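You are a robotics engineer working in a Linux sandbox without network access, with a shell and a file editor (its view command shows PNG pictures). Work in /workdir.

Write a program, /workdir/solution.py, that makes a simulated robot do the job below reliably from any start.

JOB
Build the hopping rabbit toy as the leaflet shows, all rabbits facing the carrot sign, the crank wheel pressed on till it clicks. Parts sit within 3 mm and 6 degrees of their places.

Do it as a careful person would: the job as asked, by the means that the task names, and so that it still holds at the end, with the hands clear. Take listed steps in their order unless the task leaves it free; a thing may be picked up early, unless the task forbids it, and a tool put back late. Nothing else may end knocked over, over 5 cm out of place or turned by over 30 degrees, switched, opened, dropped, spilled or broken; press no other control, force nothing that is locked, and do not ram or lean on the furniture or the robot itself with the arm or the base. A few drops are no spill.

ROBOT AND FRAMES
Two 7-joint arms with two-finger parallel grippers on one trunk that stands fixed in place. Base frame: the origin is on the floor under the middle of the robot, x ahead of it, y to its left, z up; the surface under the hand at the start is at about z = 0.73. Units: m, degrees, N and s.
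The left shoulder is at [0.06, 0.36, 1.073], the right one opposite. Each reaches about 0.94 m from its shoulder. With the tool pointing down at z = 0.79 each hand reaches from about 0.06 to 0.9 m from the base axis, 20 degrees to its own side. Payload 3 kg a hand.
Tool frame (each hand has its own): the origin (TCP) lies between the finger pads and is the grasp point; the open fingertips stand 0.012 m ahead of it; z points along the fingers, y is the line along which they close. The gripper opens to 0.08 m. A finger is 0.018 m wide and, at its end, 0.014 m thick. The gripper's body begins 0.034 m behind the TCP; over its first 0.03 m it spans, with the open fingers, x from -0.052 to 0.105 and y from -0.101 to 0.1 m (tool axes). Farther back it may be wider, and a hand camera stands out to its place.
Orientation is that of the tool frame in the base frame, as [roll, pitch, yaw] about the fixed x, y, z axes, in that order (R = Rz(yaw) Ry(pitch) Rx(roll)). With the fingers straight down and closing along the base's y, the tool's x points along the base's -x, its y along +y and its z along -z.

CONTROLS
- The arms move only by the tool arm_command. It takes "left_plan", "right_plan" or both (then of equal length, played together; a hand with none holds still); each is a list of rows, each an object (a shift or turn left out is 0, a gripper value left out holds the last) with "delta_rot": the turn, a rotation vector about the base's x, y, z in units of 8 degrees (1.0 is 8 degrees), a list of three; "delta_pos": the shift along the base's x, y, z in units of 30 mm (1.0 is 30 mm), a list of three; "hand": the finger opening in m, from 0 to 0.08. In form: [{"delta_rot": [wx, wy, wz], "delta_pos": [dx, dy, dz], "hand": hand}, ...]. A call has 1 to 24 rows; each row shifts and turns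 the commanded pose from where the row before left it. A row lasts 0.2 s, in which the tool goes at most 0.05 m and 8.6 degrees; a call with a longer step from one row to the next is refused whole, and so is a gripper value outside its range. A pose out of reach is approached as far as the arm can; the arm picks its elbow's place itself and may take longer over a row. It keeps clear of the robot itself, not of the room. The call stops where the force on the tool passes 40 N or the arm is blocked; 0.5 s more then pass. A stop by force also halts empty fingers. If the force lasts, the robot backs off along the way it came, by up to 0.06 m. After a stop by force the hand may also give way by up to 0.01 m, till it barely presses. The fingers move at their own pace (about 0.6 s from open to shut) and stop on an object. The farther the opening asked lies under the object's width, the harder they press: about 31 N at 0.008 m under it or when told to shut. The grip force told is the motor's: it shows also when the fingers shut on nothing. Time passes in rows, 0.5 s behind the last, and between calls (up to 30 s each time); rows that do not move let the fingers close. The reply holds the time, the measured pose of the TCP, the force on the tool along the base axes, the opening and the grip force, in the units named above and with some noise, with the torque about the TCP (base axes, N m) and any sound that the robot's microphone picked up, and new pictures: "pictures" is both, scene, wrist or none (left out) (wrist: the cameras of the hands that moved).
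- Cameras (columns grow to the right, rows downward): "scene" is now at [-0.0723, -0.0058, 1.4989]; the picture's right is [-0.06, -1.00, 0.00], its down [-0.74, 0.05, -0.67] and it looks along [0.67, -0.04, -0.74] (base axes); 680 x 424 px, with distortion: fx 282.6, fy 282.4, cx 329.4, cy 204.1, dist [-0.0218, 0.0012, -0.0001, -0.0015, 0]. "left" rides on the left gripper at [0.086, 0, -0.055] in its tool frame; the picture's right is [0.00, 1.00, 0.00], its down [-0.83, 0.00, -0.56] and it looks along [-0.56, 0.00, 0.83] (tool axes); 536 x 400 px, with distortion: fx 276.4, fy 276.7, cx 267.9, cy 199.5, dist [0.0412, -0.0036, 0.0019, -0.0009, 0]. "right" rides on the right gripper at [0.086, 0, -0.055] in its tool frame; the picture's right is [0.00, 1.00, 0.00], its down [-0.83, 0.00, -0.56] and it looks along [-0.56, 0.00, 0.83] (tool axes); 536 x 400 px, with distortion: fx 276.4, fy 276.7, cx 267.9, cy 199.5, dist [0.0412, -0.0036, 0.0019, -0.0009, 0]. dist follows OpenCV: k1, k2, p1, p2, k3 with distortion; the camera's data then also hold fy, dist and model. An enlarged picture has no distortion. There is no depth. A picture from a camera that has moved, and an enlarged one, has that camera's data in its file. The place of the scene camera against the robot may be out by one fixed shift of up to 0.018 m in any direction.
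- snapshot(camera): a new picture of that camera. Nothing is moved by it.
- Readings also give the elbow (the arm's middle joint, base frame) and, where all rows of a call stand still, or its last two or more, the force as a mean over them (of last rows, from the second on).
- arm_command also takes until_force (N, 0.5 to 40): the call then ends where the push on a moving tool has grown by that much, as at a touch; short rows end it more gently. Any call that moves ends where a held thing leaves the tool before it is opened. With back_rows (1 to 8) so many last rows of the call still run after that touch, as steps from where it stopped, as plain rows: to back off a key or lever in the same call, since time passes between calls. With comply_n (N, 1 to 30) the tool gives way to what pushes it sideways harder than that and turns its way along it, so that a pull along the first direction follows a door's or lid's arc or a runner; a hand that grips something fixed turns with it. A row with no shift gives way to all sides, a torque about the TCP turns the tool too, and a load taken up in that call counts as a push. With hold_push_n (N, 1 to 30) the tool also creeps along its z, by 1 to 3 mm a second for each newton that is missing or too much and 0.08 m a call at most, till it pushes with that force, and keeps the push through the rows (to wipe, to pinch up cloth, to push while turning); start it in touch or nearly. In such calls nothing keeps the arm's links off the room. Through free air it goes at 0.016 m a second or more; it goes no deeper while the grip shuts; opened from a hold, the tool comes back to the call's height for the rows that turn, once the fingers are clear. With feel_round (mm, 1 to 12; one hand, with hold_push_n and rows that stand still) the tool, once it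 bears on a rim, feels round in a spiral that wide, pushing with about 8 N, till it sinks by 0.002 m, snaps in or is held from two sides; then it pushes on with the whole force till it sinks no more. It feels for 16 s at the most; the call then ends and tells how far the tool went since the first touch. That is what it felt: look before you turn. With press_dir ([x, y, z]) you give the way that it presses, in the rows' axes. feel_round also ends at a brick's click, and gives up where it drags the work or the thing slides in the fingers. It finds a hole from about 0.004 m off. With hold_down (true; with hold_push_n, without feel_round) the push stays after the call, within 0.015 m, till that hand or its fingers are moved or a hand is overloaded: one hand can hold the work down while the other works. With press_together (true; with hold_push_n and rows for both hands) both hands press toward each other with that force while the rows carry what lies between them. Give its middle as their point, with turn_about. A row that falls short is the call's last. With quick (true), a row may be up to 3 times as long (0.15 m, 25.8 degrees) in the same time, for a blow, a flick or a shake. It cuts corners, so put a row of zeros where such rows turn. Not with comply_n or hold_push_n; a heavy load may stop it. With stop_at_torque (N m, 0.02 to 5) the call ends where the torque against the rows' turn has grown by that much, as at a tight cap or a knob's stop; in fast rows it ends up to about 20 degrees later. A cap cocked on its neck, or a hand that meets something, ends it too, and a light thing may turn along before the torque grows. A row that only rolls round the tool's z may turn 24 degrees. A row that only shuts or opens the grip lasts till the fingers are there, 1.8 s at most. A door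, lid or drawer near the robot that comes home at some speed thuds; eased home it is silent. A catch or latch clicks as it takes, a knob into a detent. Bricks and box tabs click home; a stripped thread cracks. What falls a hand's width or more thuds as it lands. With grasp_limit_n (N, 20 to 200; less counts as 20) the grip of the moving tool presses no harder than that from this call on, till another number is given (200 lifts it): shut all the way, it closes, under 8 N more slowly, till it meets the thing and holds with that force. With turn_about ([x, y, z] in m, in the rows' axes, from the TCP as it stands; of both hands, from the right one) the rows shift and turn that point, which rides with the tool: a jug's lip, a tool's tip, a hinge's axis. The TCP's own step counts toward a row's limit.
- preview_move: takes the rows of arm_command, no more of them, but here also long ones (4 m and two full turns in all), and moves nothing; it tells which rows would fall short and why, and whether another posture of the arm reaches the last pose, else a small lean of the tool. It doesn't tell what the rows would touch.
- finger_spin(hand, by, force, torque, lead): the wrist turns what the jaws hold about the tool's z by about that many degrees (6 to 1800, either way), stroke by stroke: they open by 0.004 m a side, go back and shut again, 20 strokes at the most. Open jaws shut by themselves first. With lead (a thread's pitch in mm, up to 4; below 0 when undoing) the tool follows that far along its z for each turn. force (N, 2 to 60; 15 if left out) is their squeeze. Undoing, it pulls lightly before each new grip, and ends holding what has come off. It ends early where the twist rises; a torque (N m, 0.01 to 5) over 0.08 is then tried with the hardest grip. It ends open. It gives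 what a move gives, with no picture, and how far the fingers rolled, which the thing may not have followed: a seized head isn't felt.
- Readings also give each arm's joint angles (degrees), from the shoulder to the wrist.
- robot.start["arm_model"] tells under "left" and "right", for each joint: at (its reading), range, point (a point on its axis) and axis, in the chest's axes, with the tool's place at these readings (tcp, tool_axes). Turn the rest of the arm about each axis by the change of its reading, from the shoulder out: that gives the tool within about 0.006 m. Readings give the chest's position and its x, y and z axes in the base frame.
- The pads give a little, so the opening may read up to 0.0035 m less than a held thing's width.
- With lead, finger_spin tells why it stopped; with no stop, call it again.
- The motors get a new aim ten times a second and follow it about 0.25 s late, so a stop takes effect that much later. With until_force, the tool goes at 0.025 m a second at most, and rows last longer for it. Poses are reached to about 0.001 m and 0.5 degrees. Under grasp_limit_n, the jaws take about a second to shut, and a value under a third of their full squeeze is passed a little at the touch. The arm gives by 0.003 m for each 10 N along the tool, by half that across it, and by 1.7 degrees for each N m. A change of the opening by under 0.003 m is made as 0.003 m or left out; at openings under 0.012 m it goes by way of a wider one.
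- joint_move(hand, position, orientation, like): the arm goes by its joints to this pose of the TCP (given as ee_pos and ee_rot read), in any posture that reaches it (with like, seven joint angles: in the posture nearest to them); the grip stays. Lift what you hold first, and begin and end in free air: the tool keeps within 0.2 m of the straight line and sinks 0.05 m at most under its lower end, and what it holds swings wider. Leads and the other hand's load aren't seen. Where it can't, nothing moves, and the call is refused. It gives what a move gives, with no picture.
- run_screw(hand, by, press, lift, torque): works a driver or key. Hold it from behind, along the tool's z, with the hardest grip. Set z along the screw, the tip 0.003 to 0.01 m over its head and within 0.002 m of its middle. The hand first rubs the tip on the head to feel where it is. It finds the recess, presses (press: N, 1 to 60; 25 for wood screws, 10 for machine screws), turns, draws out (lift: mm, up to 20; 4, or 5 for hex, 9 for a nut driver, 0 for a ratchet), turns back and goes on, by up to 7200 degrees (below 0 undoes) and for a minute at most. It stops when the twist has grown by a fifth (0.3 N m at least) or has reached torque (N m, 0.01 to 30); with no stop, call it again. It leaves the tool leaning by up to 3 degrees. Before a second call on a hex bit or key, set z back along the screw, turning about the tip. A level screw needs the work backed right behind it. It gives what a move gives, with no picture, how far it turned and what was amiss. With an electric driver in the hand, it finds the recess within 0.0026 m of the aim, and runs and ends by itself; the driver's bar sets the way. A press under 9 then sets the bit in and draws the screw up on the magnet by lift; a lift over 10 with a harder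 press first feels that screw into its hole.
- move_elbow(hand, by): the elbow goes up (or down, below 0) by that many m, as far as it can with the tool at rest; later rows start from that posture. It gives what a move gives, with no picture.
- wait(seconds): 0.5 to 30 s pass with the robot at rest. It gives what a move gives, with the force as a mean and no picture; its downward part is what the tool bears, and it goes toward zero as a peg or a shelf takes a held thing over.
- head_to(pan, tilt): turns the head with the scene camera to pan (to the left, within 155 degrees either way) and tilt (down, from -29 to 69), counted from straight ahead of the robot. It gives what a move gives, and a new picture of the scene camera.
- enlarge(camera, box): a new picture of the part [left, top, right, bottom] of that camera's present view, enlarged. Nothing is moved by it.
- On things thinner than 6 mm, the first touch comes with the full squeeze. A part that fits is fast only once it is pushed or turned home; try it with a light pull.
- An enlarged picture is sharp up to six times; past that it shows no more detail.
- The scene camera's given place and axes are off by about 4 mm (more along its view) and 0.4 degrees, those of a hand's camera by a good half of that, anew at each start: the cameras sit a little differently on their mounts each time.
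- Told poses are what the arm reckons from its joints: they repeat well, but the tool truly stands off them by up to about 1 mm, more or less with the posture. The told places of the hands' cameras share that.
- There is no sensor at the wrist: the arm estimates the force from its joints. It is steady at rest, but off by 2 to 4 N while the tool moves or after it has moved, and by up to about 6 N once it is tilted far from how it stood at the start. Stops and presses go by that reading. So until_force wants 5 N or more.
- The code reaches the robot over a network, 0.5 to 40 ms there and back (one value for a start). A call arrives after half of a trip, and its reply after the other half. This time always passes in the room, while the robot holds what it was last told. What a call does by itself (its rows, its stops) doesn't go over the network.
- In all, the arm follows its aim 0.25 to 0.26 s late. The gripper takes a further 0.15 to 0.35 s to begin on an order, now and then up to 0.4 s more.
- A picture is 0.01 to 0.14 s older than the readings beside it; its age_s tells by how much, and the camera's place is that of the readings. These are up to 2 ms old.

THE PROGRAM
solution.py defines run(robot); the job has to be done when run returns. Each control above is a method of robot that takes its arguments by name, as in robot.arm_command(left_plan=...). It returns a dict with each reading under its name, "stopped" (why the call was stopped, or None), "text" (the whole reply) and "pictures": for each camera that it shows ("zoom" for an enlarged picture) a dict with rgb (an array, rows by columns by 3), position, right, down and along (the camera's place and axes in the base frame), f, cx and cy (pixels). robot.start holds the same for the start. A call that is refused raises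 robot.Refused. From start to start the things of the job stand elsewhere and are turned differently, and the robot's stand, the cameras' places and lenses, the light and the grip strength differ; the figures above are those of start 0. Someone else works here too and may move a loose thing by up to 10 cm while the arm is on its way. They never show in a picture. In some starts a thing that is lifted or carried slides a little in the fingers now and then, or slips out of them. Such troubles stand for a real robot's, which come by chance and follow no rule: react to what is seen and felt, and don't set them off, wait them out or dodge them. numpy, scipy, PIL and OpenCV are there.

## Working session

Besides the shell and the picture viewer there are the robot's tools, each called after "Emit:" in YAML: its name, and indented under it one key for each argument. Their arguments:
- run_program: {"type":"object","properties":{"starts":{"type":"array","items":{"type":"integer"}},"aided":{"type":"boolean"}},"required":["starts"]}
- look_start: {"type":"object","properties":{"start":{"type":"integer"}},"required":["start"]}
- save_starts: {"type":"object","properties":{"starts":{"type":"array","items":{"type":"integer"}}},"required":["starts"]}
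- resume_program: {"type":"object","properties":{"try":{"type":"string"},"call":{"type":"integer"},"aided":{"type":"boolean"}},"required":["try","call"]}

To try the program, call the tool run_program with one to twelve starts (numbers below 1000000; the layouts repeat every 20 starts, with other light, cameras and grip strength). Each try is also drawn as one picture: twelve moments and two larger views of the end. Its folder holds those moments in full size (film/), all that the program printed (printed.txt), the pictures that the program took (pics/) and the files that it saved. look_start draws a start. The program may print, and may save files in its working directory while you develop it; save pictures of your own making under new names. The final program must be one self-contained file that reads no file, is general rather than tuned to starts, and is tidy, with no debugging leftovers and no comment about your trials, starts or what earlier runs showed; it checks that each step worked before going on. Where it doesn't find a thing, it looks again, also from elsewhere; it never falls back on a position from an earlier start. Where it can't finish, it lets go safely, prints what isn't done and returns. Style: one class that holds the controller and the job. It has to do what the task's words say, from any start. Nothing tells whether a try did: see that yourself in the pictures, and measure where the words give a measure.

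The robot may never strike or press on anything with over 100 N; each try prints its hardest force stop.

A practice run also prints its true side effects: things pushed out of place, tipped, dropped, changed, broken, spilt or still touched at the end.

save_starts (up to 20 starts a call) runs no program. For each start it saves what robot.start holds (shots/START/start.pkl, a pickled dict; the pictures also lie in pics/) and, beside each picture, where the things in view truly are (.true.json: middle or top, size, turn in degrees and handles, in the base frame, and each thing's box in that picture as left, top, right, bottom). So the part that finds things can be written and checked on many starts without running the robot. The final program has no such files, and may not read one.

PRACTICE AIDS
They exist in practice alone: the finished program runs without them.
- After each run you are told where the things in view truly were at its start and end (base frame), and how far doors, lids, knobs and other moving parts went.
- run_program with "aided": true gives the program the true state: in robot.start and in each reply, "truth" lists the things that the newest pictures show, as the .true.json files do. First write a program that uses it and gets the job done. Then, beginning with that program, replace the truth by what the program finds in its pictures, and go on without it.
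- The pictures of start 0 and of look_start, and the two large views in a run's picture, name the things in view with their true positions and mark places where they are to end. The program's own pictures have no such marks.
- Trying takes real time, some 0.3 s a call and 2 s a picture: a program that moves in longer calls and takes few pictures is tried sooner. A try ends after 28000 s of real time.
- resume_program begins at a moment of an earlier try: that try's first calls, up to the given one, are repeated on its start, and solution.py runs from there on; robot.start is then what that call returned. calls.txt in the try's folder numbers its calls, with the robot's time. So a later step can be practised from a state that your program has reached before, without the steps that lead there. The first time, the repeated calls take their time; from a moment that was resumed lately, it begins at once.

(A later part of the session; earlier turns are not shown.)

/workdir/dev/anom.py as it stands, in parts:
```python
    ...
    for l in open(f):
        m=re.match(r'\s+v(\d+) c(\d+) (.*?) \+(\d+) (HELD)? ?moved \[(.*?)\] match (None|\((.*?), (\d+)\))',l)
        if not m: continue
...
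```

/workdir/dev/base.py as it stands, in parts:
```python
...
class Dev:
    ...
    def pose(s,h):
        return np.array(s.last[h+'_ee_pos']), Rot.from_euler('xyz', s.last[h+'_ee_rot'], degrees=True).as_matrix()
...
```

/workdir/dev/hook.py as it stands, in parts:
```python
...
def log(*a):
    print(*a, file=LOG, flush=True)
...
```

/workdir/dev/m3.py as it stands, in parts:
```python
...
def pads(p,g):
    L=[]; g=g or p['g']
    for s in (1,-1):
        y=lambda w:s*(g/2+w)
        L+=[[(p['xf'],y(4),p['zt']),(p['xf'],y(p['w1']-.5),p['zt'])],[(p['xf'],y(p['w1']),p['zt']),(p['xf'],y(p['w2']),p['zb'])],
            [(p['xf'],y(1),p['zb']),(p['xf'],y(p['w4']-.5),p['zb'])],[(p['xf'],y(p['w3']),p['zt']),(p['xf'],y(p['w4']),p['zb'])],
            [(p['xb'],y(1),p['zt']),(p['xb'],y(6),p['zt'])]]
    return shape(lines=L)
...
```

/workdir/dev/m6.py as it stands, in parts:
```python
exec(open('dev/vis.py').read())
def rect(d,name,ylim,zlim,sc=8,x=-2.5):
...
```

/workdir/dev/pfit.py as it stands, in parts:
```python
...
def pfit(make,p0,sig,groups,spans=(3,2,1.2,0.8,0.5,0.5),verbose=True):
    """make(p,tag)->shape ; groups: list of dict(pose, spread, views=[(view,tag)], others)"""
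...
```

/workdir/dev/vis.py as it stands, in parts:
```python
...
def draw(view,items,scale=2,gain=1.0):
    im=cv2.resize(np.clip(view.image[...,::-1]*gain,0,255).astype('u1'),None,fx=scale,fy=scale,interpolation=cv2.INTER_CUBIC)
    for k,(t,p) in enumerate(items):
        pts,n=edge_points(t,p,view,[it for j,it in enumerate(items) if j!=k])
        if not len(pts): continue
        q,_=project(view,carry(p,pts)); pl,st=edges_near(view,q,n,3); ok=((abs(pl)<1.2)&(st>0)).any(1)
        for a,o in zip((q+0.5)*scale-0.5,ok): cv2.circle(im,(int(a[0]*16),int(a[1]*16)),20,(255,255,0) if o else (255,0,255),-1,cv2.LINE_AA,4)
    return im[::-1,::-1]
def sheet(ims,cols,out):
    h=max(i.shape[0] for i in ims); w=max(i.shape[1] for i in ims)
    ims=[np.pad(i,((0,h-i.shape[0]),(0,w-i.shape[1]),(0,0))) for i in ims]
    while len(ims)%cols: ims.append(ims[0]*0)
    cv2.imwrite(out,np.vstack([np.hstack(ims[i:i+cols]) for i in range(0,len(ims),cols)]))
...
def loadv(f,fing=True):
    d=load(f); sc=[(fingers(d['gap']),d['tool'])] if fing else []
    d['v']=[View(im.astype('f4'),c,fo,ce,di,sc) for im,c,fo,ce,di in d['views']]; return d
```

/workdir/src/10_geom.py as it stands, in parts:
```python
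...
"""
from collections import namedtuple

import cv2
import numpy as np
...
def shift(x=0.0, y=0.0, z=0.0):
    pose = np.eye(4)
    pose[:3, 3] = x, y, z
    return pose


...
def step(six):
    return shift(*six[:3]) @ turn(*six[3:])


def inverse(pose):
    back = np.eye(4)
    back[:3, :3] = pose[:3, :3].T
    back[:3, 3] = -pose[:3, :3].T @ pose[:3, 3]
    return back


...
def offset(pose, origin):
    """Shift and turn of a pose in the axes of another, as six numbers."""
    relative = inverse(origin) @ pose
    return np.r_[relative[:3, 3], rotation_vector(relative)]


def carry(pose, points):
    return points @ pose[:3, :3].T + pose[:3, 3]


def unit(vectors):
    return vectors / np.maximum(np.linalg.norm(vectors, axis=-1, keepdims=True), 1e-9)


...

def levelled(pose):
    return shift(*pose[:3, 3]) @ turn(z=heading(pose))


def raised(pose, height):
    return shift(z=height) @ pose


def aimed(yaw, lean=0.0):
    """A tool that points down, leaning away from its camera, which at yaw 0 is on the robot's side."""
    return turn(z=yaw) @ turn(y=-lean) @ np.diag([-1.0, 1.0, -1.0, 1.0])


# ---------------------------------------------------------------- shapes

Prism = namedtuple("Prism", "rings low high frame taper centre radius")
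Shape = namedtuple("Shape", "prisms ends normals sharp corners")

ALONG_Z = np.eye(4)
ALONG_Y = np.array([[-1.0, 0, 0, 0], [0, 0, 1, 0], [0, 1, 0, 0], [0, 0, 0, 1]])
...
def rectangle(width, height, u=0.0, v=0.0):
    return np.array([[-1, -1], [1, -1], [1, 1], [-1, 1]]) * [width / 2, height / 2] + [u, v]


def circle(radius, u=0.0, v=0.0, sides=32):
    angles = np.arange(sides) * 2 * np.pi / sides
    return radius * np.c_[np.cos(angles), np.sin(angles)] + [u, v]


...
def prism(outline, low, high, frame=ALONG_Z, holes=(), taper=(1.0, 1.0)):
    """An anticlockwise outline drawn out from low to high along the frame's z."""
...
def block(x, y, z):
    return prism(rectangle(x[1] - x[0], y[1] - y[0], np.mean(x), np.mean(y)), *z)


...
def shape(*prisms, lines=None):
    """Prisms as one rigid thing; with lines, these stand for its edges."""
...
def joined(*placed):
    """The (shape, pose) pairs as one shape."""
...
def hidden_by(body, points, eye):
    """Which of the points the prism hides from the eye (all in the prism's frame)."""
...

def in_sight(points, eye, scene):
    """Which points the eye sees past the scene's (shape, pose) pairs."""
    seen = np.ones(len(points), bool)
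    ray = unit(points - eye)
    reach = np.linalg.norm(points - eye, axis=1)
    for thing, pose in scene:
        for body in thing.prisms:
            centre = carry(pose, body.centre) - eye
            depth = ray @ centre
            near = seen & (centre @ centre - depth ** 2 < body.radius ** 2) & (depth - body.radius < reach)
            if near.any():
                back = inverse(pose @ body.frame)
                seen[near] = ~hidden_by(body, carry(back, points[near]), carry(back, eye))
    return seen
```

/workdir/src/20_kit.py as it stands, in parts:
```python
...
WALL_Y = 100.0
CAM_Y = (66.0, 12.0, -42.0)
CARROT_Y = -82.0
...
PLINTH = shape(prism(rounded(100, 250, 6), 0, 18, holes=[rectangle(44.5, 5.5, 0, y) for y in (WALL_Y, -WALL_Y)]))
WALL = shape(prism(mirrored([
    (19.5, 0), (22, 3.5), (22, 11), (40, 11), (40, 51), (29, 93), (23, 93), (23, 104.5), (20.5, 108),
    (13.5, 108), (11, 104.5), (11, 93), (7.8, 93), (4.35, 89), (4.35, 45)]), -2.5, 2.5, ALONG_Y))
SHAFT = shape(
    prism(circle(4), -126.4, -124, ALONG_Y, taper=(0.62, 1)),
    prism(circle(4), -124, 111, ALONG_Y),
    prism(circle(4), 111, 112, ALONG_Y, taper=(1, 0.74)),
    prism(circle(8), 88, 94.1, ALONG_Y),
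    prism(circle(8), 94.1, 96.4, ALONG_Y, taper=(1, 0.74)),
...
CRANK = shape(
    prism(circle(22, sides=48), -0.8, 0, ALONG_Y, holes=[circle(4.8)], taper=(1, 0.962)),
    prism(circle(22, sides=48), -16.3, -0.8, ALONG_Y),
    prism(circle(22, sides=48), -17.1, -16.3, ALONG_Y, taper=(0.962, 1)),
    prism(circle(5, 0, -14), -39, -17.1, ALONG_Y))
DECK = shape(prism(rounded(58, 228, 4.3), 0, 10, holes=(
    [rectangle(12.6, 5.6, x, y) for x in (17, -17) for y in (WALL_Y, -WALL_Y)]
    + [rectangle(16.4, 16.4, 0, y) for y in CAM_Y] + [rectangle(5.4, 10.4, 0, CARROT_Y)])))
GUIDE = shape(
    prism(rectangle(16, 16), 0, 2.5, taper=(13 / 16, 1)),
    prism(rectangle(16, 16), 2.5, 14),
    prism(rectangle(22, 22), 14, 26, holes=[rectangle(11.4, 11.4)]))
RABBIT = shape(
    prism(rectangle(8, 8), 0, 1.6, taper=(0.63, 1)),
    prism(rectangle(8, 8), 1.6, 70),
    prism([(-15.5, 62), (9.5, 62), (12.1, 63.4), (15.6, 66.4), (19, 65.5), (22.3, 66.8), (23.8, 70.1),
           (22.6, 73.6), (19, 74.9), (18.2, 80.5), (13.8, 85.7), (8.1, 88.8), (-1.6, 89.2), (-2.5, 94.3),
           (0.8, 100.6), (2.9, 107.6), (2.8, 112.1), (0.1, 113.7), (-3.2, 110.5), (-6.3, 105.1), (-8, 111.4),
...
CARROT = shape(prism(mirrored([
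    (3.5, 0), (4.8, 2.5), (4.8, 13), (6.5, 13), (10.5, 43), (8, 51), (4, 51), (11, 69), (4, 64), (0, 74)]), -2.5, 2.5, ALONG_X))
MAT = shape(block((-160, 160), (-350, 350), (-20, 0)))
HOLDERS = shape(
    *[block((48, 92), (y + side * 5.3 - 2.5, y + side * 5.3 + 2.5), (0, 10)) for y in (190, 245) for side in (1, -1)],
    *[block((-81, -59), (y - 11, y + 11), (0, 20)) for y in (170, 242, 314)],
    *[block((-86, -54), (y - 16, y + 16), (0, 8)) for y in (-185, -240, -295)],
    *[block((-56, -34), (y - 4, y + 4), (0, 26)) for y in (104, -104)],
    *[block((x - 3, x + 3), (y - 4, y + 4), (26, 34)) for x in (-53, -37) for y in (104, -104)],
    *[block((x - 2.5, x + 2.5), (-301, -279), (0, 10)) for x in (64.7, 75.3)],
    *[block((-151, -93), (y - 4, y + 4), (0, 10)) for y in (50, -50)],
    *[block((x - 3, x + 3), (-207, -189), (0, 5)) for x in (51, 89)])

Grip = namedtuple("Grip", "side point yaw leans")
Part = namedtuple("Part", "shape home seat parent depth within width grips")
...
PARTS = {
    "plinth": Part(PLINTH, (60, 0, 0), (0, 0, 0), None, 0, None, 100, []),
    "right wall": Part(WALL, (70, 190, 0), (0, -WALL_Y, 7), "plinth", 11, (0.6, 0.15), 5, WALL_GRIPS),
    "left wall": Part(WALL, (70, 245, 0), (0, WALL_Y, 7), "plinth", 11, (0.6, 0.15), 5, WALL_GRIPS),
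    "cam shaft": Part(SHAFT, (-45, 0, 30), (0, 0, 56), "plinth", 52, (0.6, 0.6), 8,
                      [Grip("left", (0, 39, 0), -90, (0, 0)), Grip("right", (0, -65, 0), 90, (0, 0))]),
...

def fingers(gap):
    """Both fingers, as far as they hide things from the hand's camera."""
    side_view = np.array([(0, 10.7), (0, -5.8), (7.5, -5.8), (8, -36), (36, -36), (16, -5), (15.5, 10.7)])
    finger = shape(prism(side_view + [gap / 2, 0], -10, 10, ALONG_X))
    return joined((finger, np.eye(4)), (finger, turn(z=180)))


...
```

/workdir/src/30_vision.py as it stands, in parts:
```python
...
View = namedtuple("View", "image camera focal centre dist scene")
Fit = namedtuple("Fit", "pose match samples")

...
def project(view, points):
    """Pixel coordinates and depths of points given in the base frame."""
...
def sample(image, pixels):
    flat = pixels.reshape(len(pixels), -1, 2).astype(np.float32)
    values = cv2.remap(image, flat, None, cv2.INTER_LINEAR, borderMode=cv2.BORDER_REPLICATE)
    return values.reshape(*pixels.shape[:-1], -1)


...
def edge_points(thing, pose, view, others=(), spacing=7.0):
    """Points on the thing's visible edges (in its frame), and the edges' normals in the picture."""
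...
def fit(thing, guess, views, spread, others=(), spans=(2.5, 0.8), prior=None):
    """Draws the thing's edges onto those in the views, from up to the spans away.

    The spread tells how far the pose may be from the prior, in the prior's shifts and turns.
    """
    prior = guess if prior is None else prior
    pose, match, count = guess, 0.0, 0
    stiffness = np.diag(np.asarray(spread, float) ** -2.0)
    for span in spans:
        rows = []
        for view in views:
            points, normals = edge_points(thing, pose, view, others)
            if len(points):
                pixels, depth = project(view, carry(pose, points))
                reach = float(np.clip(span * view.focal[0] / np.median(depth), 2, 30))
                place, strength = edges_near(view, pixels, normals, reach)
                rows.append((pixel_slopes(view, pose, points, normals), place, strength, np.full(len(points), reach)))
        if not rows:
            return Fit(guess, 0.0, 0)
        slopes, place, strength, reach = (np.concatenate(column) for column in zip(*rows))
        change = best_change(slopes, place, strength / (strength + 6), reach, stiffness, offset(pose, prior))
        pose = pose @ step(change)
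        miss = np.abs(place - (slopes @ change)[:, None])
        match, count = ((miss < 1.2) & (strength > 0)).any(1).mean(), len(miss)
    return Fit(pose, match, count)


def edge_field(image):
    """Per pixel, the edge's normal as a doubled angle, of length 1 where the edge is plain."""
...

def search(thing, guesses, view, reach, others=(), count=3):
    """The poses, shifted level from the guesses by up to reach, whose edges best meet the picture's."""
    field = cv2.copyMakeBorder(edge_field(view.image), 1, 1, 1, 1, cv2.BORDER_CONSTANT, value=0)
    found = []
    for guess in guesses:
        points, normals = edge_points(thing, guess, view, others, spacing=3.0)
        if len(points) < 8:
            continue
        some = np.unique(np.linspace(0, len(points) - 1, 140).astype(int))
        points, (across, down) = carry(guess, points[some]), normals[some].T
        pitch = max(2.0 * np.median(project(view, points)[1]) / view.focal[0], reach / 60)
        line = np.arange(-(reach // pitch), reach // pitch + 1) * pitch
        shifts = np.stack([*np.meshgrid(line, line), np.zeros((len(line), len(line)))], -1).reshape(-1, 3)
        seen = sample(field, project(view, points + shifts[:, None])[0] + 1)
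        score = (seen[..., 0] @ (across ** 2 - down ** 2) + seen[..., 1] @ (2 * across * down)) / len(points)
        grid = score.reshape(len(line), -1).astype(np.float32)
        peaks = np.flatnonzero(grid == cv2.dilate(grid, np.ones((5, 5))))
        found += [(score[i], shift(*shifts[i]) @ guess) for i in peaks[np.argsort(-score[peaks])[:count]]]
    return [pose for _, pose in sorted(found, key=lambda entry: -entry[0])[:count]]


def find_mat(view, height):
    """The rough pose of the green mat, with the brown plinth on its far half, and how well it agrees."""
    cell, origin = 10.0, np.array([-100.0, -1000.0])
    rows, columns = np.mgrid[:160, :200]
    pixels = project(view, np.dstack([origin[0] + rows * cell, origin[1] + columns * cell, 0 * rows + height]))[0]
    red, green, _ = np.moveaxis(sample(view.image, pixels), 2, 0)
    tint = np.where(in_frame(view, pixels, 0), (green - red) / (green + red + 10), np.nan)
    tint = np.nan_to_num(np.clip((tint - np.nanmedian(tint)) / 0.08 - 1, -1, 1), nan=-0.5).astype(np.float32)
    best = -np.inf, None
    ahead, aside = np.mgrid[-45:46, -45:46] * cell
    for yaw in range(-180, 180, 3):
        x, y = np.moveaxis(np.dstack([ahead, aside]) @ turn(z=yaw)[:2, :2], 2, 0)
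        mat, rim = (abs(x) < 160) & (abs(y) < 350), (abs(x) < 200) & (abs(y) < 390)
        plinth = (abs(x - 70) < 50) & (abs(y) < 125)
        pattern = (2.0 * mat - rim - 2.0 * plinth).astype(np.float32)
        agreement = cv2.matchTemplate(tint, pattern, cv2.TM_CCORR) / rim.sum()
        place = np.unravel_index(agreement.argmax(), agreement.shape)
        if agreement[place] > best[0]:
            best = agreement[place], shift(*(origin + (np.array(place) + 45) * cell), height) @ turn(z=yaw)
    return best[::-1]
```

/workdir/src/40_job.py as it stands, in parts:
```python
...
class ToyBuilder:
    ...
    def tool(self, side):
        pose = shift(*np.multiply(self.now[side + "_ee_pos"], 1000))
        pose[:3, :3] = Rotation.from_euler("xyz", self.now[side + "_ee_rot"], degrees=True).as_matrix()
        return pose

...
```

```bash
cd /workdir && cat > dev/m9.py <<'E'
exec(open('dev/pfit.py').read())
def make(p,tag):
    return shape(
    *[block((70-p['wl'], 70+p['wl']), (y + s * p['wc'] - p['wt'], y + s * p['wc'] + p['wt']), (0, p['wh'])) for y in (190, 245) for s in (1, -1)],
    *[prism(rectangle(p['rw'],p['rw'],-70,y),0,p['rh'],holes=[rectangle(p['ro'],p['ro'],-70,y)]) for y in (p['ry']-72, p['ry'], p['ry']+72)],
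    *[prism(rectangle(p['gw'],p['gw'],-70,y),0,p['gh'],holes=[rectangle(p['go'],p['go'],-70,y)]) for y in (-185, -240, -295)],
    *[block((-45-p['sw'], -45+p['sw']), (y - p['st'], y + p['st']), (0, p['sh'])) for y in (p['sy'], -p['sy'])],
    *[block((-45+s*p['sc'] - p['sp'], -45+s*p['sc'] + p['sp']), (y - p['st'], y + p['st']), (p['sh'], p['sH'])) for s in (1, -1) for y in (p['sy'], -p['sy'])],
    *[block((-122-p['dl'], -122+p['dl']), (y - p['dt'], y + p['dt']), (0, p['dh'])) for y in (p['dy'], -p['dy'])],
    *[block((70+s*p['kc'] - p['kt'], 70+s*p['kc'] + p['kt']), (p['ky']-p['kl'], p['ky']+p['kl']), (0, p['kh'])) for s in (1, -1)],
    block((70-p['bx'],70+p['bx']),(p['by']-p['bl'],p['by']+p['bl']),(0,p['bh'])),
    *[block((70+s*p['cc'] - p['ct'], 70+s*p['cc'] + p['ct']), (-290-p['cl'], -290+p['cl']), (0, p['ch'])) for s in (1, -1)])
p0=dict(wl=22,wc=5.8,wt=3,wh=11,rw=22,rh=22,ro=9,ry=242,gw=31,gh=8,go=17,sw=11,st=4,sh=26,sy=104,sc=8,sp=3,sH=34,dl=29,dt=4,dh=10,dy=59,kc=19,kt=3,ky=-198,kl=9,kh=4,bx=8,by=-222,bl=5,bh=3,cc=5.8,ct=3,cl=11,ch=10)
G=[];D=[]
for f in sorted(glob.glob('runs/032_start17/v*.pkl')):
    d=loadv(f[:-4]); D.append(d)
    G.append(dict(pose=d['mat'].copy(),spread=(.7,.7,.5,.1,.1,.2),views=[(v,0) for v in d['v']],others=[(PARTS[n].shape,q) for n,q in d['at'].items()]))
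p=pfit(make,p0,dict(dy=5,by=5),G,spans=(5,4,3,2,1.2,.8,.5,.5),verbose=False)
print({k:round(float(v),1) for k,v in p.items()})
for g in G: print(offset(g['pose'],g['prior'])[:3],end=' ')
sheet([cv2.resize(draw(d['v'][-1],[(make(p,0),g['pose'])],1,1.3),(400,298)) for d,g in zip(D,G)][1:],3,'pics/t.png')
E
python dev/m9.py
```

```text
{'wl': 21.9, 'wc': 5.9, 'wt': 3.0, 'wh': 13.5, 'rw': 22.7, 'rh': 25.6, 'ro': 8.8, 'ry': 242.0, 'gw': 30.9, 'gh': 7.6, 'go': 17.1, 'sw': 10.9, 'st': 4.0, 'sh': 26.3, 'sy': 104.0, 'sc': 7.8, 'sp': 3.1, 'sH': 33.7, 'dl': 29.0, 'dt': 5.0, 'dh': 9.4, 'dy': 61.9, 'kc': 18.9, 'kt': 2.9, 'ky': -198.5, 'kl': 8.9, 'kh': 5.6, 'bx': 8.0, 'by': -220.0, 'bl': 5.0, 'bh': 1.8, 'cc': 5.9, 'ct': 3.0, 'cl': 12.0, 'ch': 13.5}
[-0.97  0.04  0.16] [-0.7   0.26  0.05] [-1.36  0.1   0.19] [-0.45  0.55  0.32] [-0.08 -0.17  0.66] [-0.72  0.04  1.03] [-0.36 -0.09  0.19] [-0.41 -0.18  0.9 ] [-0.58 -0.04  0.33] [-0.57  0.01  0.79] 
```

View /workdir/pics/t.png

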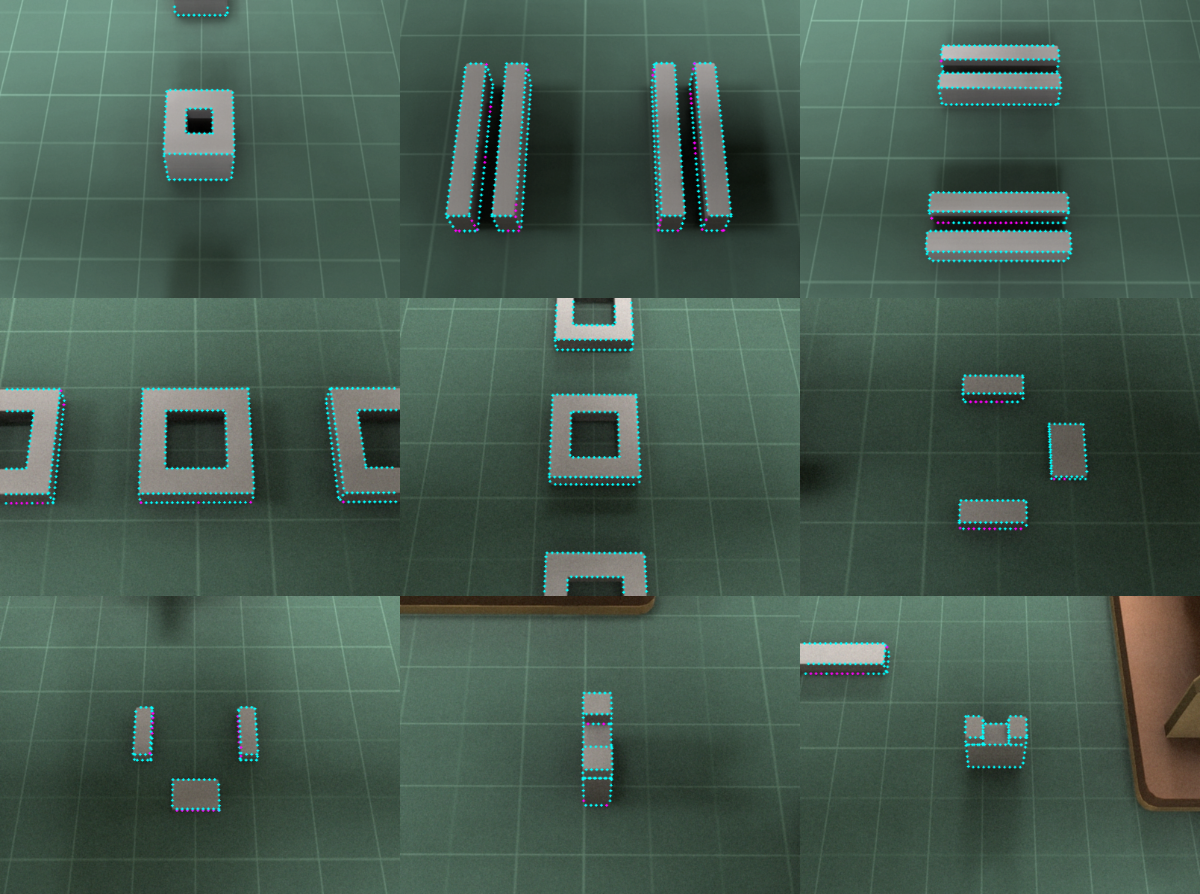

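```bash
cd /workdir && python - <<'E'
import re
s=open('src/20_kit.py').read()
a=s.index('HOLDERS = shape('); b=s.index('Grip = namedtuple')
s=s[:a]+'''HOLDERS = shape(
    *[block((48, 92), (y + side - 3, y + side + 3), (0, 14)) for y in (190, 245) for side in (5.9, -5.9)],
    *[prism(rectangle(22.8, 22.8, -70, y), 0, 26, holes=[rectangle(8.8, 8.8, -70, y)]) for y in (170, 242, 314)],
    *[prism(rectangle(31, 31, -70, y), 0, 8, holes=[rectangle(17, 17, -70, y)]) for y in (-185, -240, -295)],
    *[block((-56, -34), (y - 4, y + 4), (0, 26)) for y in (104, -104)],
    *[block((x - 3.1, x + 3.1), (y - 4, y + 4), (26, 34)) for x in (-52.8, -37.2) for y in (104, -104)],
    *[block((x - 3, x + 3), (-302, -278), (0, 14)) for x in (64.1, 75.9)],
    *[block((-151, -93), (y - 5, y + 5), (0, 10)) for y in (62, -62)],
    *[block((x - 3, x + 3), (-207.5, -189.5), (0, 6)) for x in (51, 89)])

'''+s[b:]
open('src/20_kit.py','w').write(s)
E
cat > dev/sc.py <<'E'
exec(open('dev/vis.py').read())
import re,collections
def score(thing,pose,views,others):
    S=[]
    for v in views:
        pts,n=edge_points(thing,pose,v,others)
        if len(pts):
            f=sample(edge_field(v.image),project(v,carry(pose,pts))[0][None])[0]
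            S.append(f[:,0]*(n[:,0]**2-n[:,1]**2)+f[:,1]*2*n[:,0]*n[:,1])
    S=np.concatenate(S) if S else np.zeros(1); return S.mean(),(S>0.5).mean()
rng=np.random.default_rng(0); R=collections.defaultdict(lambda:([],[]))
for r in (17,18,20,21,23,24,26,29):
    L=[l for l in open('runs/028_start%d/log.txt'%r) if re.match(r'\s+v\d+ c',l)]
    seen=set()
    for l in L:
        m=re.match(r'\s+v(\d+) c(\d+) (.*?) \+(\d+) (HELD)?',l); name=m[3]; kind=name.split()[-1]+(' held' if m[5] else ' +' if int(m[4]) else '')
        if (name,kind) in seen: continue
        seen.add((name,kind))
        d=loadv('runs/028_start%d/v%s'%(r,m[1]))
        if d['side']=='head': continue
        names=[name] if not int(m[4]) else [n for n in d['built'] if name=='plinth' or n.endswith(('deck','guide'))]
        others=[(HOLDERS,d['mat'])]+[(PARTS[n].shape,p) for n,p in d['at'].items() if n not in names]
        fr=d['tool'] if m[5] else d['at'][name]; th=joined(*[(PARTS[n].shape,inverse(fr)@d['at'][n]) for n in names])
        sp=(2,.3,2,.7,2,.7) if m[5] else (4,4,2,.3,.3,1.5)
        F=fit(th,fr,d['v'],sp,others,(2.5,1,.4)); R[kind][0].append((F.match,*score(th,F.pose,d['v'],others)))
        for i in range(2):
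            a=rng.uniform(0,6.28); q=rng.uniform(5,12)
            g=F.pose@(step([q*np.cos(a),0,q*np.sin(a),0,rng.uniform(-8,8),0]) if m[5] else step([q*np.cos(a),q*np.sin(a),0,0,0,rng.uniform(-3,3)]))
            G=fit(th,g,d['v'],sp,others,(2.5,1,.4))
            if np.abs(carry(G.pose,th.corners)-carry(F.pose,th.corners)).max()>3: R[kind][1].append((G.match,*score(th,G.pose,d['v'],others)))
for k,(t,f) in R.items():
    t,f=np.array(t),np.array(f); print('%-13s true min/med'%k,t.min(0),np.median(t,0),' false med/max',np.median(f,0),f.max(0))
E
time python dev/sc.py
```

```text
wall          true min/med [0.78 0.47 0.53] [0.9  0.54 0.69]  false med/max [0.59 0.44 0.56] [0.79 0.54 0.71]
wall held     true min/med [0.82 0.47 0.47] [0.91 0.59 0.7 ]  false med/max [0.8  0.57 0.67] [0.93 0.72 0.9 ]
plinth        true min/med [0.99 0.67 0.89] [0.99 0.72 0.93]  false med/max [0.37 0.24 0.27] [0.67 0.5  0.63]
plinth +      true min/med [0.99 0.66 0.86] [1.   0.71 0.94]  false med/max [0.45 0.28 0.38] [0.74 0.48 0.6 ]
shaft         true min/med [0.88 0.52 0.63] [0.91 0.54 0.66]  false med/max [0.4  0.08 0.13] [0.6  0.34 0.39]
shaft held    true min/med [0.81 0.55 0.59] [0.86 0.6  0.68]  false med/max [0.28 0.12 0.15] [0.51 0.33 0.35]
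wheel         true min/med [0.82 0.55 0.61] [0.85 0.61 0.71]  false med/max [0.11 0.07 0.07] [0.2  0.1  0.11]
wheel held    true min/med [0.91 0.53 0.6 ] [0.96 0.58 0.66]  false med/max [0.33 0.16 0.12] [0.47 0.35 0.42]
deck          true min/med [0.57 0.39 0.5 ] [1.   0.83 0.94]  false med/max [0.53 0.42 0.5 ] [0.72 0.54 0.68]
deck held     true min/med [0.9  0.73 0.83] [0.99 0.76 0.88]  false med/max [0.24 0.15 0.18] [0.45 0.37 0.4 ]
guide         true min/med [0.95 0.66 0.73] [0.99 0.71 0.82]  false med/max [0.36 0.17 0.25] [0.64 0.36 0.48]
guide held    true min/med [0.74 0.44 0.45] [0.81 0.55 0.6 ]  false med/max [0.39 0.17 0.25] [0.65 0.44 0.47]
deck +        true min/med [0.91 0.68 0.75] [0.95 0.71 0.82]  false med/max [0.42 0.24 0.31] [0.69 0.44 0.51]
rabbit        true min/med [0.49 0.18 0.26] [0.84 0.49 0.62]  false med/max [0.47 0.22 0.32] [0.88 0.46 0.63]
rabbit held   true min/med [0.85 0.48 0.57] [0.9  0.59 0.74]  false med/max [0.65 0.45 0.56] [0.9  0.57 0.72]
sign          true min/med [0.74 0.52 0.65] [0.85 0.62 0.72]  false med/max [0.68 0.49 0.61] [0.74 0.57 0.69]
sign held     true min/med [0.8  0.51 0.58] [0.88 0.57 0.66]  false med/max [0.69 0.47 0.58] [0.82 0.58 0.67]
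real	1m25.215s
user	1m20.083s
sys	0m4.924s
```

```bash
cd /workdir && mkdir -p old && cp -r src old/src_028 && cp dev/hook.py old/hook_028.py && python - <<'E'
s=open('src/10_geom.py').read()
s=s.replace("from collections import namedtuple\n","from collections import namedtuple\nfrom itertools import product\n")
s=s.replace('''def raised(pose, height):''','''def squared(pose):
    """The pose, made exactly upright if it nearly is."""
    return levelled(pose) if tilt(pose) < 4 else pose


def raised(pose, height):''')
s=s.replace('''def levelled(pose):''','''def tilt(pose):
    return np.degrees(np.arccos(np.clip(pose[2, 2], -1, 1)))


def levelled(pose):''')
s=s.replace('''@ np.diag([-1.0, 1.0, -1.0, 1.0])

''','''@ np.diag([-1.0, 1.0, -1.0, 1.0])


def backed(tool, way):
    """The tool moved up in the plane of its pads."""
    return shift(*way * unit([0, 0, 1] - tool[2, 1] * tool[:3, 1])) @ tool

''')
a=s.index('def in_sight')
s=s[:a]+'''def in_sight(points, eye, scene):
    """Which points the eye, or each its own eye, sees past the scene's (shape, pose) pairs."""
    seen = np.ones(len(points), bool)
    eye = np.broadcast_to(eye, points.shape)
    ray, reach = unit(points - eye), np.linalg.norm(points - eye, axis=1)
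    for thing, pose in scene:
        for body in thing.prisms:
            centre = carry(pose, body.centre) - eye
            aside = centre - ray * np.clip((ray * centre).sum(1), 0, reach)[:, None]
            near = seen & ((aside * aside).sum(1) < body.radius ** 2)
            if near.any():
                back = inverse(pose @ body.frame)
                seen[near] = ~hidden_by(body, carry(back, points[near]), carry(back, eye[near]))
    return seen


def collide(one, other):
    """Whether an edge of either scene runs into a solid of the other."""
    for edges, solids in ((one, other), (other, one)):
        ends = np.vstack([carry(pose, thing.ends) for thing, pose in edges])
        if not in_sight(ends[:, 0], ends[:, 1], solids).all():
            return True
    return False


def resting(thing, pose, height):
    """The pose, moved up or down till the thing's lowest corner is at this height."""
    return raised(pose, height - carry(pose, thing.corners)[:, 2].min())


'''
open('src/10_geom.py','w').write(s)

s=open('src/20_kit.py').read()
a=s.index('Grip = namedtuple'); b=s.index('def fingers')
s=s[:a]+'''BOARD = joined((MAT, np.eye(4)), (HOLDERS, np.eye(4)))
TABLE_Z = -20.0
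TABLE_AND_LEAFLET = shape(block((-300, 500), (-900, 900), (-60, TABLE_Z)), block((195, 400), (-400, 400), (TABLE_Z, 260)))

# A grip is the usual way to take an upright part; a pinch is a pair of faces to take it by from any side.
Grip = namedtuple("Grip", "side point yaw leans")
Pinch = namedtuple("Pinch", "point yaw width")
# within: how well it must be lined up along x and y; sunk: how deep it stands in its holder;
# twins: turns about z that leave it the same; rests: turns after which it lies on a flat top.
Kind = namedtuple("Kind", "shape width within sunk twins rests grips pinches")
WALLS = Kind(WALL, 5, (0.6, 0.15), 14, (0, 180), [(90, 0, 0)],
             [Grip("left", (-17, 0, 79), 0, (0, 15)), Grip("right", (-17, 0, 79), 0, (0, 35))],
             [Pinch((0, 0, 100), 90, 46), Pinch((-17, 0, 79), 0, 5), Pinch((-30, 0, 45), 0, 5)])
SHAFTS = Kind(SHAFT, 8, (0.6, 0.6), 8, (0,), [(0, roll, 0) for roll in range(0, 360, 45)],
              [Grip("left", (0, 39, 0), -90, (0, 0)), Grip("right", (0, -65, 0), 90, (0, 0))],
              [Pinch((0, y, 0), 90, 8) for y in (39, -15, -65)])
CRANKS = Kind(CRANK, 43, None, 0, (0,), [(0, 0, 0), (-90, 0, 0), (58, 0, 0)],
              [Grip("right", (0, -11, -4), -90, (-15, -15))], [Pinch((0, -8.5, 0), 90, 43)])
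DECKS = Kind(DECK, 58, (0.6, 0.15), 0, (0,), [(0, 0, 0), (0, 90, 0)],
             [Grip("left", (0, 22, 5), -90, (0, 0)), Grip("right", (0, -22, 5), 90, (0, 0))],
             [Pinch((0, y, 5), 90, 58) for y in (22, -22)])
GUIDES = Kind(GUIDE, 22, (0.4, 0.4), 8, (0, 90, 180, 270), [(0, 0, 0), (90, 0, 0), (180, 0, 0)],
              [Grip(side, (0, 0, 24), 0, (0, 30)) for side in ("right", "left")], [Pinch((0, 0, 21), 0, 22)])
RABBITS = Kind(RABBIT, 5, (0.4, 0.4), 26, (0,), [(0, 90, 0), (0, -90, 0)], [Grip("left", (0, -2, 83), -90, (15, 45))],
               [Pinch((0, -5.4, 106), 0, 16.7), Pinch((0, -2, 83), 90, 5), Pinch((0, 0, 45), 0, 8)])
CARROTS = Kind(CARROT, 5, (0.15, 0.6), 14, (0, 180), [(0, 90, 0)], [Grip("right", (0, 0, 44), 90, (30, 40))],
               [Pinch((0, 0, 43), 0, 21), Pinch((0, 0, 44), 90, 5)])
FLAT = (WALLS, RABBITS, CARROTS)

# home: on the mat; seat: on the plinth; depth: how far it goes into its parent.
Part = namedtuple("Part", "kind home seat parent depth")
PARTS = {
    "right wall": Part(WALLS, (70, 190, 0), (0, -WALL_Y, 7), "plinth", 11),
    "left wall": Part(WALLS, (70, 245, 0), (0, WALL_Y, 7), "plinth", 11),
    "cam shaft": Part(SHAFTS, (-45, 0, 30), (0, 0, 56), "plinth", 52),
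    "crank wheel": Part(CRANKS, (70, -189.5, 22), (0, -112, 56), "cam shaft", 14),
    "deck": Part(DECKS, (-122, 0, 10), (0, 0, 100), "plinth", 15),
    "left guide": Part(GUIDES, (-70, -185, 0), (0, CAM_Y[0], 96), "deck", 14),
    "middle guide": Part(GUIDES, (-70, -240, 0), (0, CAM_Y[1], 96), "deck", 14),
    "right guide": Part(GUIDES, (-70, -295, 0), (0, CAM_Y[2], 96), "deck", 14),
    "yellow rabbit": Part(RABBITS, (-70, 314, 0), (0, CAM_Y[2], 69), "right guide", 53),
    "pink rabbit": Part(RABBITS, (-70, 242, 0), (0, CAM_Y[1], 69), "middle guide", 53),
    "white rabbit": Part(RABBITS, (-70, 170, 0), (0, CAM_Y[0], 69), "left guide", 53),
    "carrot sign": Part(CARROTS, (70, -290, 0), (0, CARROT_Y, 97), "deck", 13),
}
SHAPES = {"mat": BOARD, "plinth": PLINTH, **{name: part.kind.shape for name, part in PARTS.items()}}
HOMES = {"mat": (0, 0, 0), "plinth": (60, 0, 0), **{name: part.home for name, part in PARTS.items()}}
KIT = joined((MAT, np.eye(4)), *[(SHAPES[name], shift(*HOMES[name])) for name in ("plinth", *PARTS)])


# ---------------------------------------------------------------- the hand

GROOVE = 3.7
HAND = shape(block((-24, 24), (-102, 102), (-100, -33)), block((-53, -24), (-19, 19), (-80, -37)),
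             block((24, 92), (-19, 19), (-88, -63)),
             prism([(-73, -64), (-112, -75), (-92, -89), (-92, -51)][::-1], -19, 19, ALONG_Y),
             prism(circle(50, sides=8), -280, -100))
WRIST = shape(block((-55, 55), (-55, 55), (-55, 55)))
HAND_UNDERSIDE = np.array(
    [(x, y, -34) for x in (-22, 22) for y in range(-100, 101, 25)]
    + [(x, y, z) for x, z in ((-52, -38), (74, -64), (92, -52), (111, -75)) for y in (-18, 18)], float)


'''+s[b:]
s=s.replace("prism([(-73, -64), (-112, -75), (-92, -89), (-92, -51)][::-1], -19, 19, ALONG_Y)","prism([(-73, -64), (-92, -51), (-112, -75), (-92, -89)], -19, 19, ALONG_Y)")
s=s.replace('"""Both fingers, as far as they hide things from the hand\'s camera."""\n    ','')
open('src/20_kit.py','w').write(s)

s=open('src/30_vision.py').read()
a=s.index('def search'); b=s.index('def find_mat')
s=s[:a]+'''def coarse(view, focal):
    """The view scaled down to about this focal length."""
    size = np.array(view.image.shape[1::-1])
    small = (size * min(focal / view.focal[0], 1)).round().astype(int)
    return view._replace(image=cv2.resize(view.image, tuple(small), interpolation=cv2.INTER_AREA),
                         focal=view.focal * small / size, centre=(view.centre + 0.5) * small / size - 0.5)


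def search(thing, guesses, view, reach, others=(), count=3, grain=1.0, plane=np.eye(4)):
    """The poses whose edges best meet the picture's, from the guesses shifted along the plane's x and y.

    The grain is the size of the smallest detail to go by.
    """
    distance = np.linalg.norm(carry(guesses[0], thing.corners.mean(0)) - view.camera[:3, 3])
    view = coarse(view, distance / grain)
    field = cv2.copyMakeBorder(edge_field(view.image), 1, 1, 1, 1, cv2.BORDER_CONSTANT, value=0)
    pitch = 2.0 * distance / view.focal[0]
    line = np.arange(-(reach // pitch), reach // pitch + 1) * pitch
    shifts = np.stack(np.meshgrid(line, line), -1).reshape(-1, 2) @ plane[:3, :2].T
    found = []
    for guess in guesses:
        points, normals = edge_points(thing, guess, view, others, spacing=2.0)
        if len(points) < 12:
            continue
        some = np.unique(np.linspace(0, len(points) - 1, 90).astype(int))
        points, (across, down) = carry(guess, points[some]), normals[some].T
        seen = sample(field, project(view, points + shifts[:, None])[0] + 1)
        score = (seen[..., 0] @ (across ** 2 - down ** 2) + seen[..., 1] @ (2 * across * down)) / (len(points) + 10)
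        grid = score.reshape(len(line), -1).astype(np.float32)
        peaks = np.flatnonzero(grid == cv2.dilate(grid, np.ones((5, 5))))
        found += [(score[i], shift(*shifts[i]) @ guess) for i in peaks[np.argsort(-score[peaks])[:count]]]
    best = []
    for _, pose in sorted(found, key=lambda entry: -entry[0]):
        if len(best) < count and all(apart(thing, pose, other) > 2 * pitch for other in best):
            best.append(pose)
    return best


def apart(thing, one, other):
    """How far the thing's corners are at most between two poses."""
    return np.linalg.norm(carry(one - other, thing.corners), axis=1).max()


def best_fit(thing, guesses, views, spread, others, spans):
    fits = [fit(thing, guess, views, spread, others, spans) for guess in guesses]
    return max(fits, key=lambda found: found.match, default=Fit(None, 0.0))


'''+s[b:]
s=s.replace('Fit = namedtuple("Fit", "pose match samples")','Fit = namedtuple("Fit", "pose match")')
s=s.replace("pose, match, count = guess, 0.0, 0","pose, match = guess, 0.0").replace("return Fit(guess, 0.0, 0)","return Fit(guess, 0.0)")
s=s.replace("match, count = ((miss < 1.2) & (strength > 0)).any(1).mean(), len(miss)\n    return Fit(pose, match, count)","match = ((miss < 1.2) & (strength > 0)).any(1).sum() / (len(miss) + 5)\n    return Fit(pose, match)")
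open('src/30_vision.py','w').write(s)
E
grep -h ' grip ' runs/02[5-8]_start{11,12}/log.txt | sort | uniq -c | awk '$NF>0 || $(NF-1)>0'
```

```text
      1  grip carrot sign right lean 30 0
      2  grip crank wheel right lean 15 0
      1  grip left guide right lean 5 0
      1  grip pink rabbit left lean 20 0
      1  grip right wall left lean 15 28.945194070151274
      1  grip right wall left lean 5 0
      1  grip right wall right lean 5 0
      1  grip white rabbit left lean 15 0
      1  grip yellow rabbit left lean 35 0
```

```bash
cd /workdir && sed -i 's/(58, 0, 0)\]/(125, 0, 0)]/' src/20_kit.py && sed -i 's/np.linspace(0, len(points) - 1, 90)/np.linspace(0, len(points) - 1, 100)/' src/30_vision.py && python - <<'E'
import re,glob,collections,numpy as np
R=collections.defaultdict(list)
for f in glob.glob('runs/028_*/log.txt')+glob.glob('runs/027_*/log.txt'):
    step=''
    for l in open(f):
        if l.startswith('== ') and 'call' in l: step=l[3:].split(' call')[0].split()[-1]; n=collections.Counter()
        m=re.match(r'\s+v(\d+) c(\d+) (.*?) \+(\d+) (HELD)? ?moved \[(.*?)\] match \((.*?), (\d+)\)',l)
        if m:
            k=(step,m[3].split()[-1],bool(m[5])); R[k].append((float(m[7]),int(m[8])))
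for k,v in R.items():
    v=np.array(v); print(k,len(v),np.percentile(v[:,0],[0,3,15,50]).round(2),'n',int(v[:,1].min()),int(np.median(v[:,1])))
E
```

```text
('wall', 'wall', False) 130 [0.72 0.78 0.84 0.91] n 186 202
('wall', 'wall', True) 138 [0.57 0.76 0.84 0.9 ] n 71 172
('wall', 'plinth', False) 91 [0.61 0.95 0.98 0.99] n 233 240
('shaft', 'shaft', False) 59 [0.82 0.83 0.86 0.9 ] n 168 228
('shaft', 'shaft', True) 59 [0.79 0.81 0.82 0.86] n 169 332
('shaft', 'plinth', False) 40 [0.5  0.58 0.83 0.9 ] n 186 263
('wheel', 'wheel', False) 57 [0.78 0.81 0.84 0.9 ] n 576 592
('wheel', 'plinth', False) 19 [0.51 0.64 0.82 0.87] n 532 566
('wheel', 'wheel', True) 19 [0.91 0.93 0.94 0.95] n 652 667
('wheel', 'wall', False) 19 [0.82 0.85 0.9  0.95] n 606 637
('wheel', 'shaft', False) 19 [0.85 0.85 0.87 0.9 ] n 243 252
('deck', 'deck', False) 56 [0.94 0.95 0.98 1.  ] n 200 214
('deck', 'deck', True) 59 [0.89 0.9  0.91 0.96] n 179 195
('deck', 'plinth', False) 41 [0.94 0.96 0.97 0.99] n 158 208
('deck', 'wall', False) 82 [0.72 0.74 0.82 0.88] n 46 79
('guide', 'guide', False) 162 [0.82 0.91 0.95 0.98] n 245 255
('guide', 'guide', True) 162 [0.73 0.76 0.8  0.86] n 52 192
('guide', 'deck', False) 108 [0.81 0.83 0.92 0.95] n 438 647
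('rabbit', 'rabbit', False) 162 [0.64 0.71 0.79 0.85] n 189 227
('rabbit', 'rabbit', True) 162 [0.74 0.79 0.83 0.88] n 91 178
('rabbit', 'deck', False) 108 [0.77 0.8  0.85 0.91] n 400 485
('sign', 'sign', False) 52 [0.74 0.75 0.79 0.86] n 147 164
('sign', 'sign', True) 102 [0.66 0.7  0.79 0.85] n 48 108
('sign', 'deck', False) 60 [0.57 0.81 0.84 0.87] n 387 434
```

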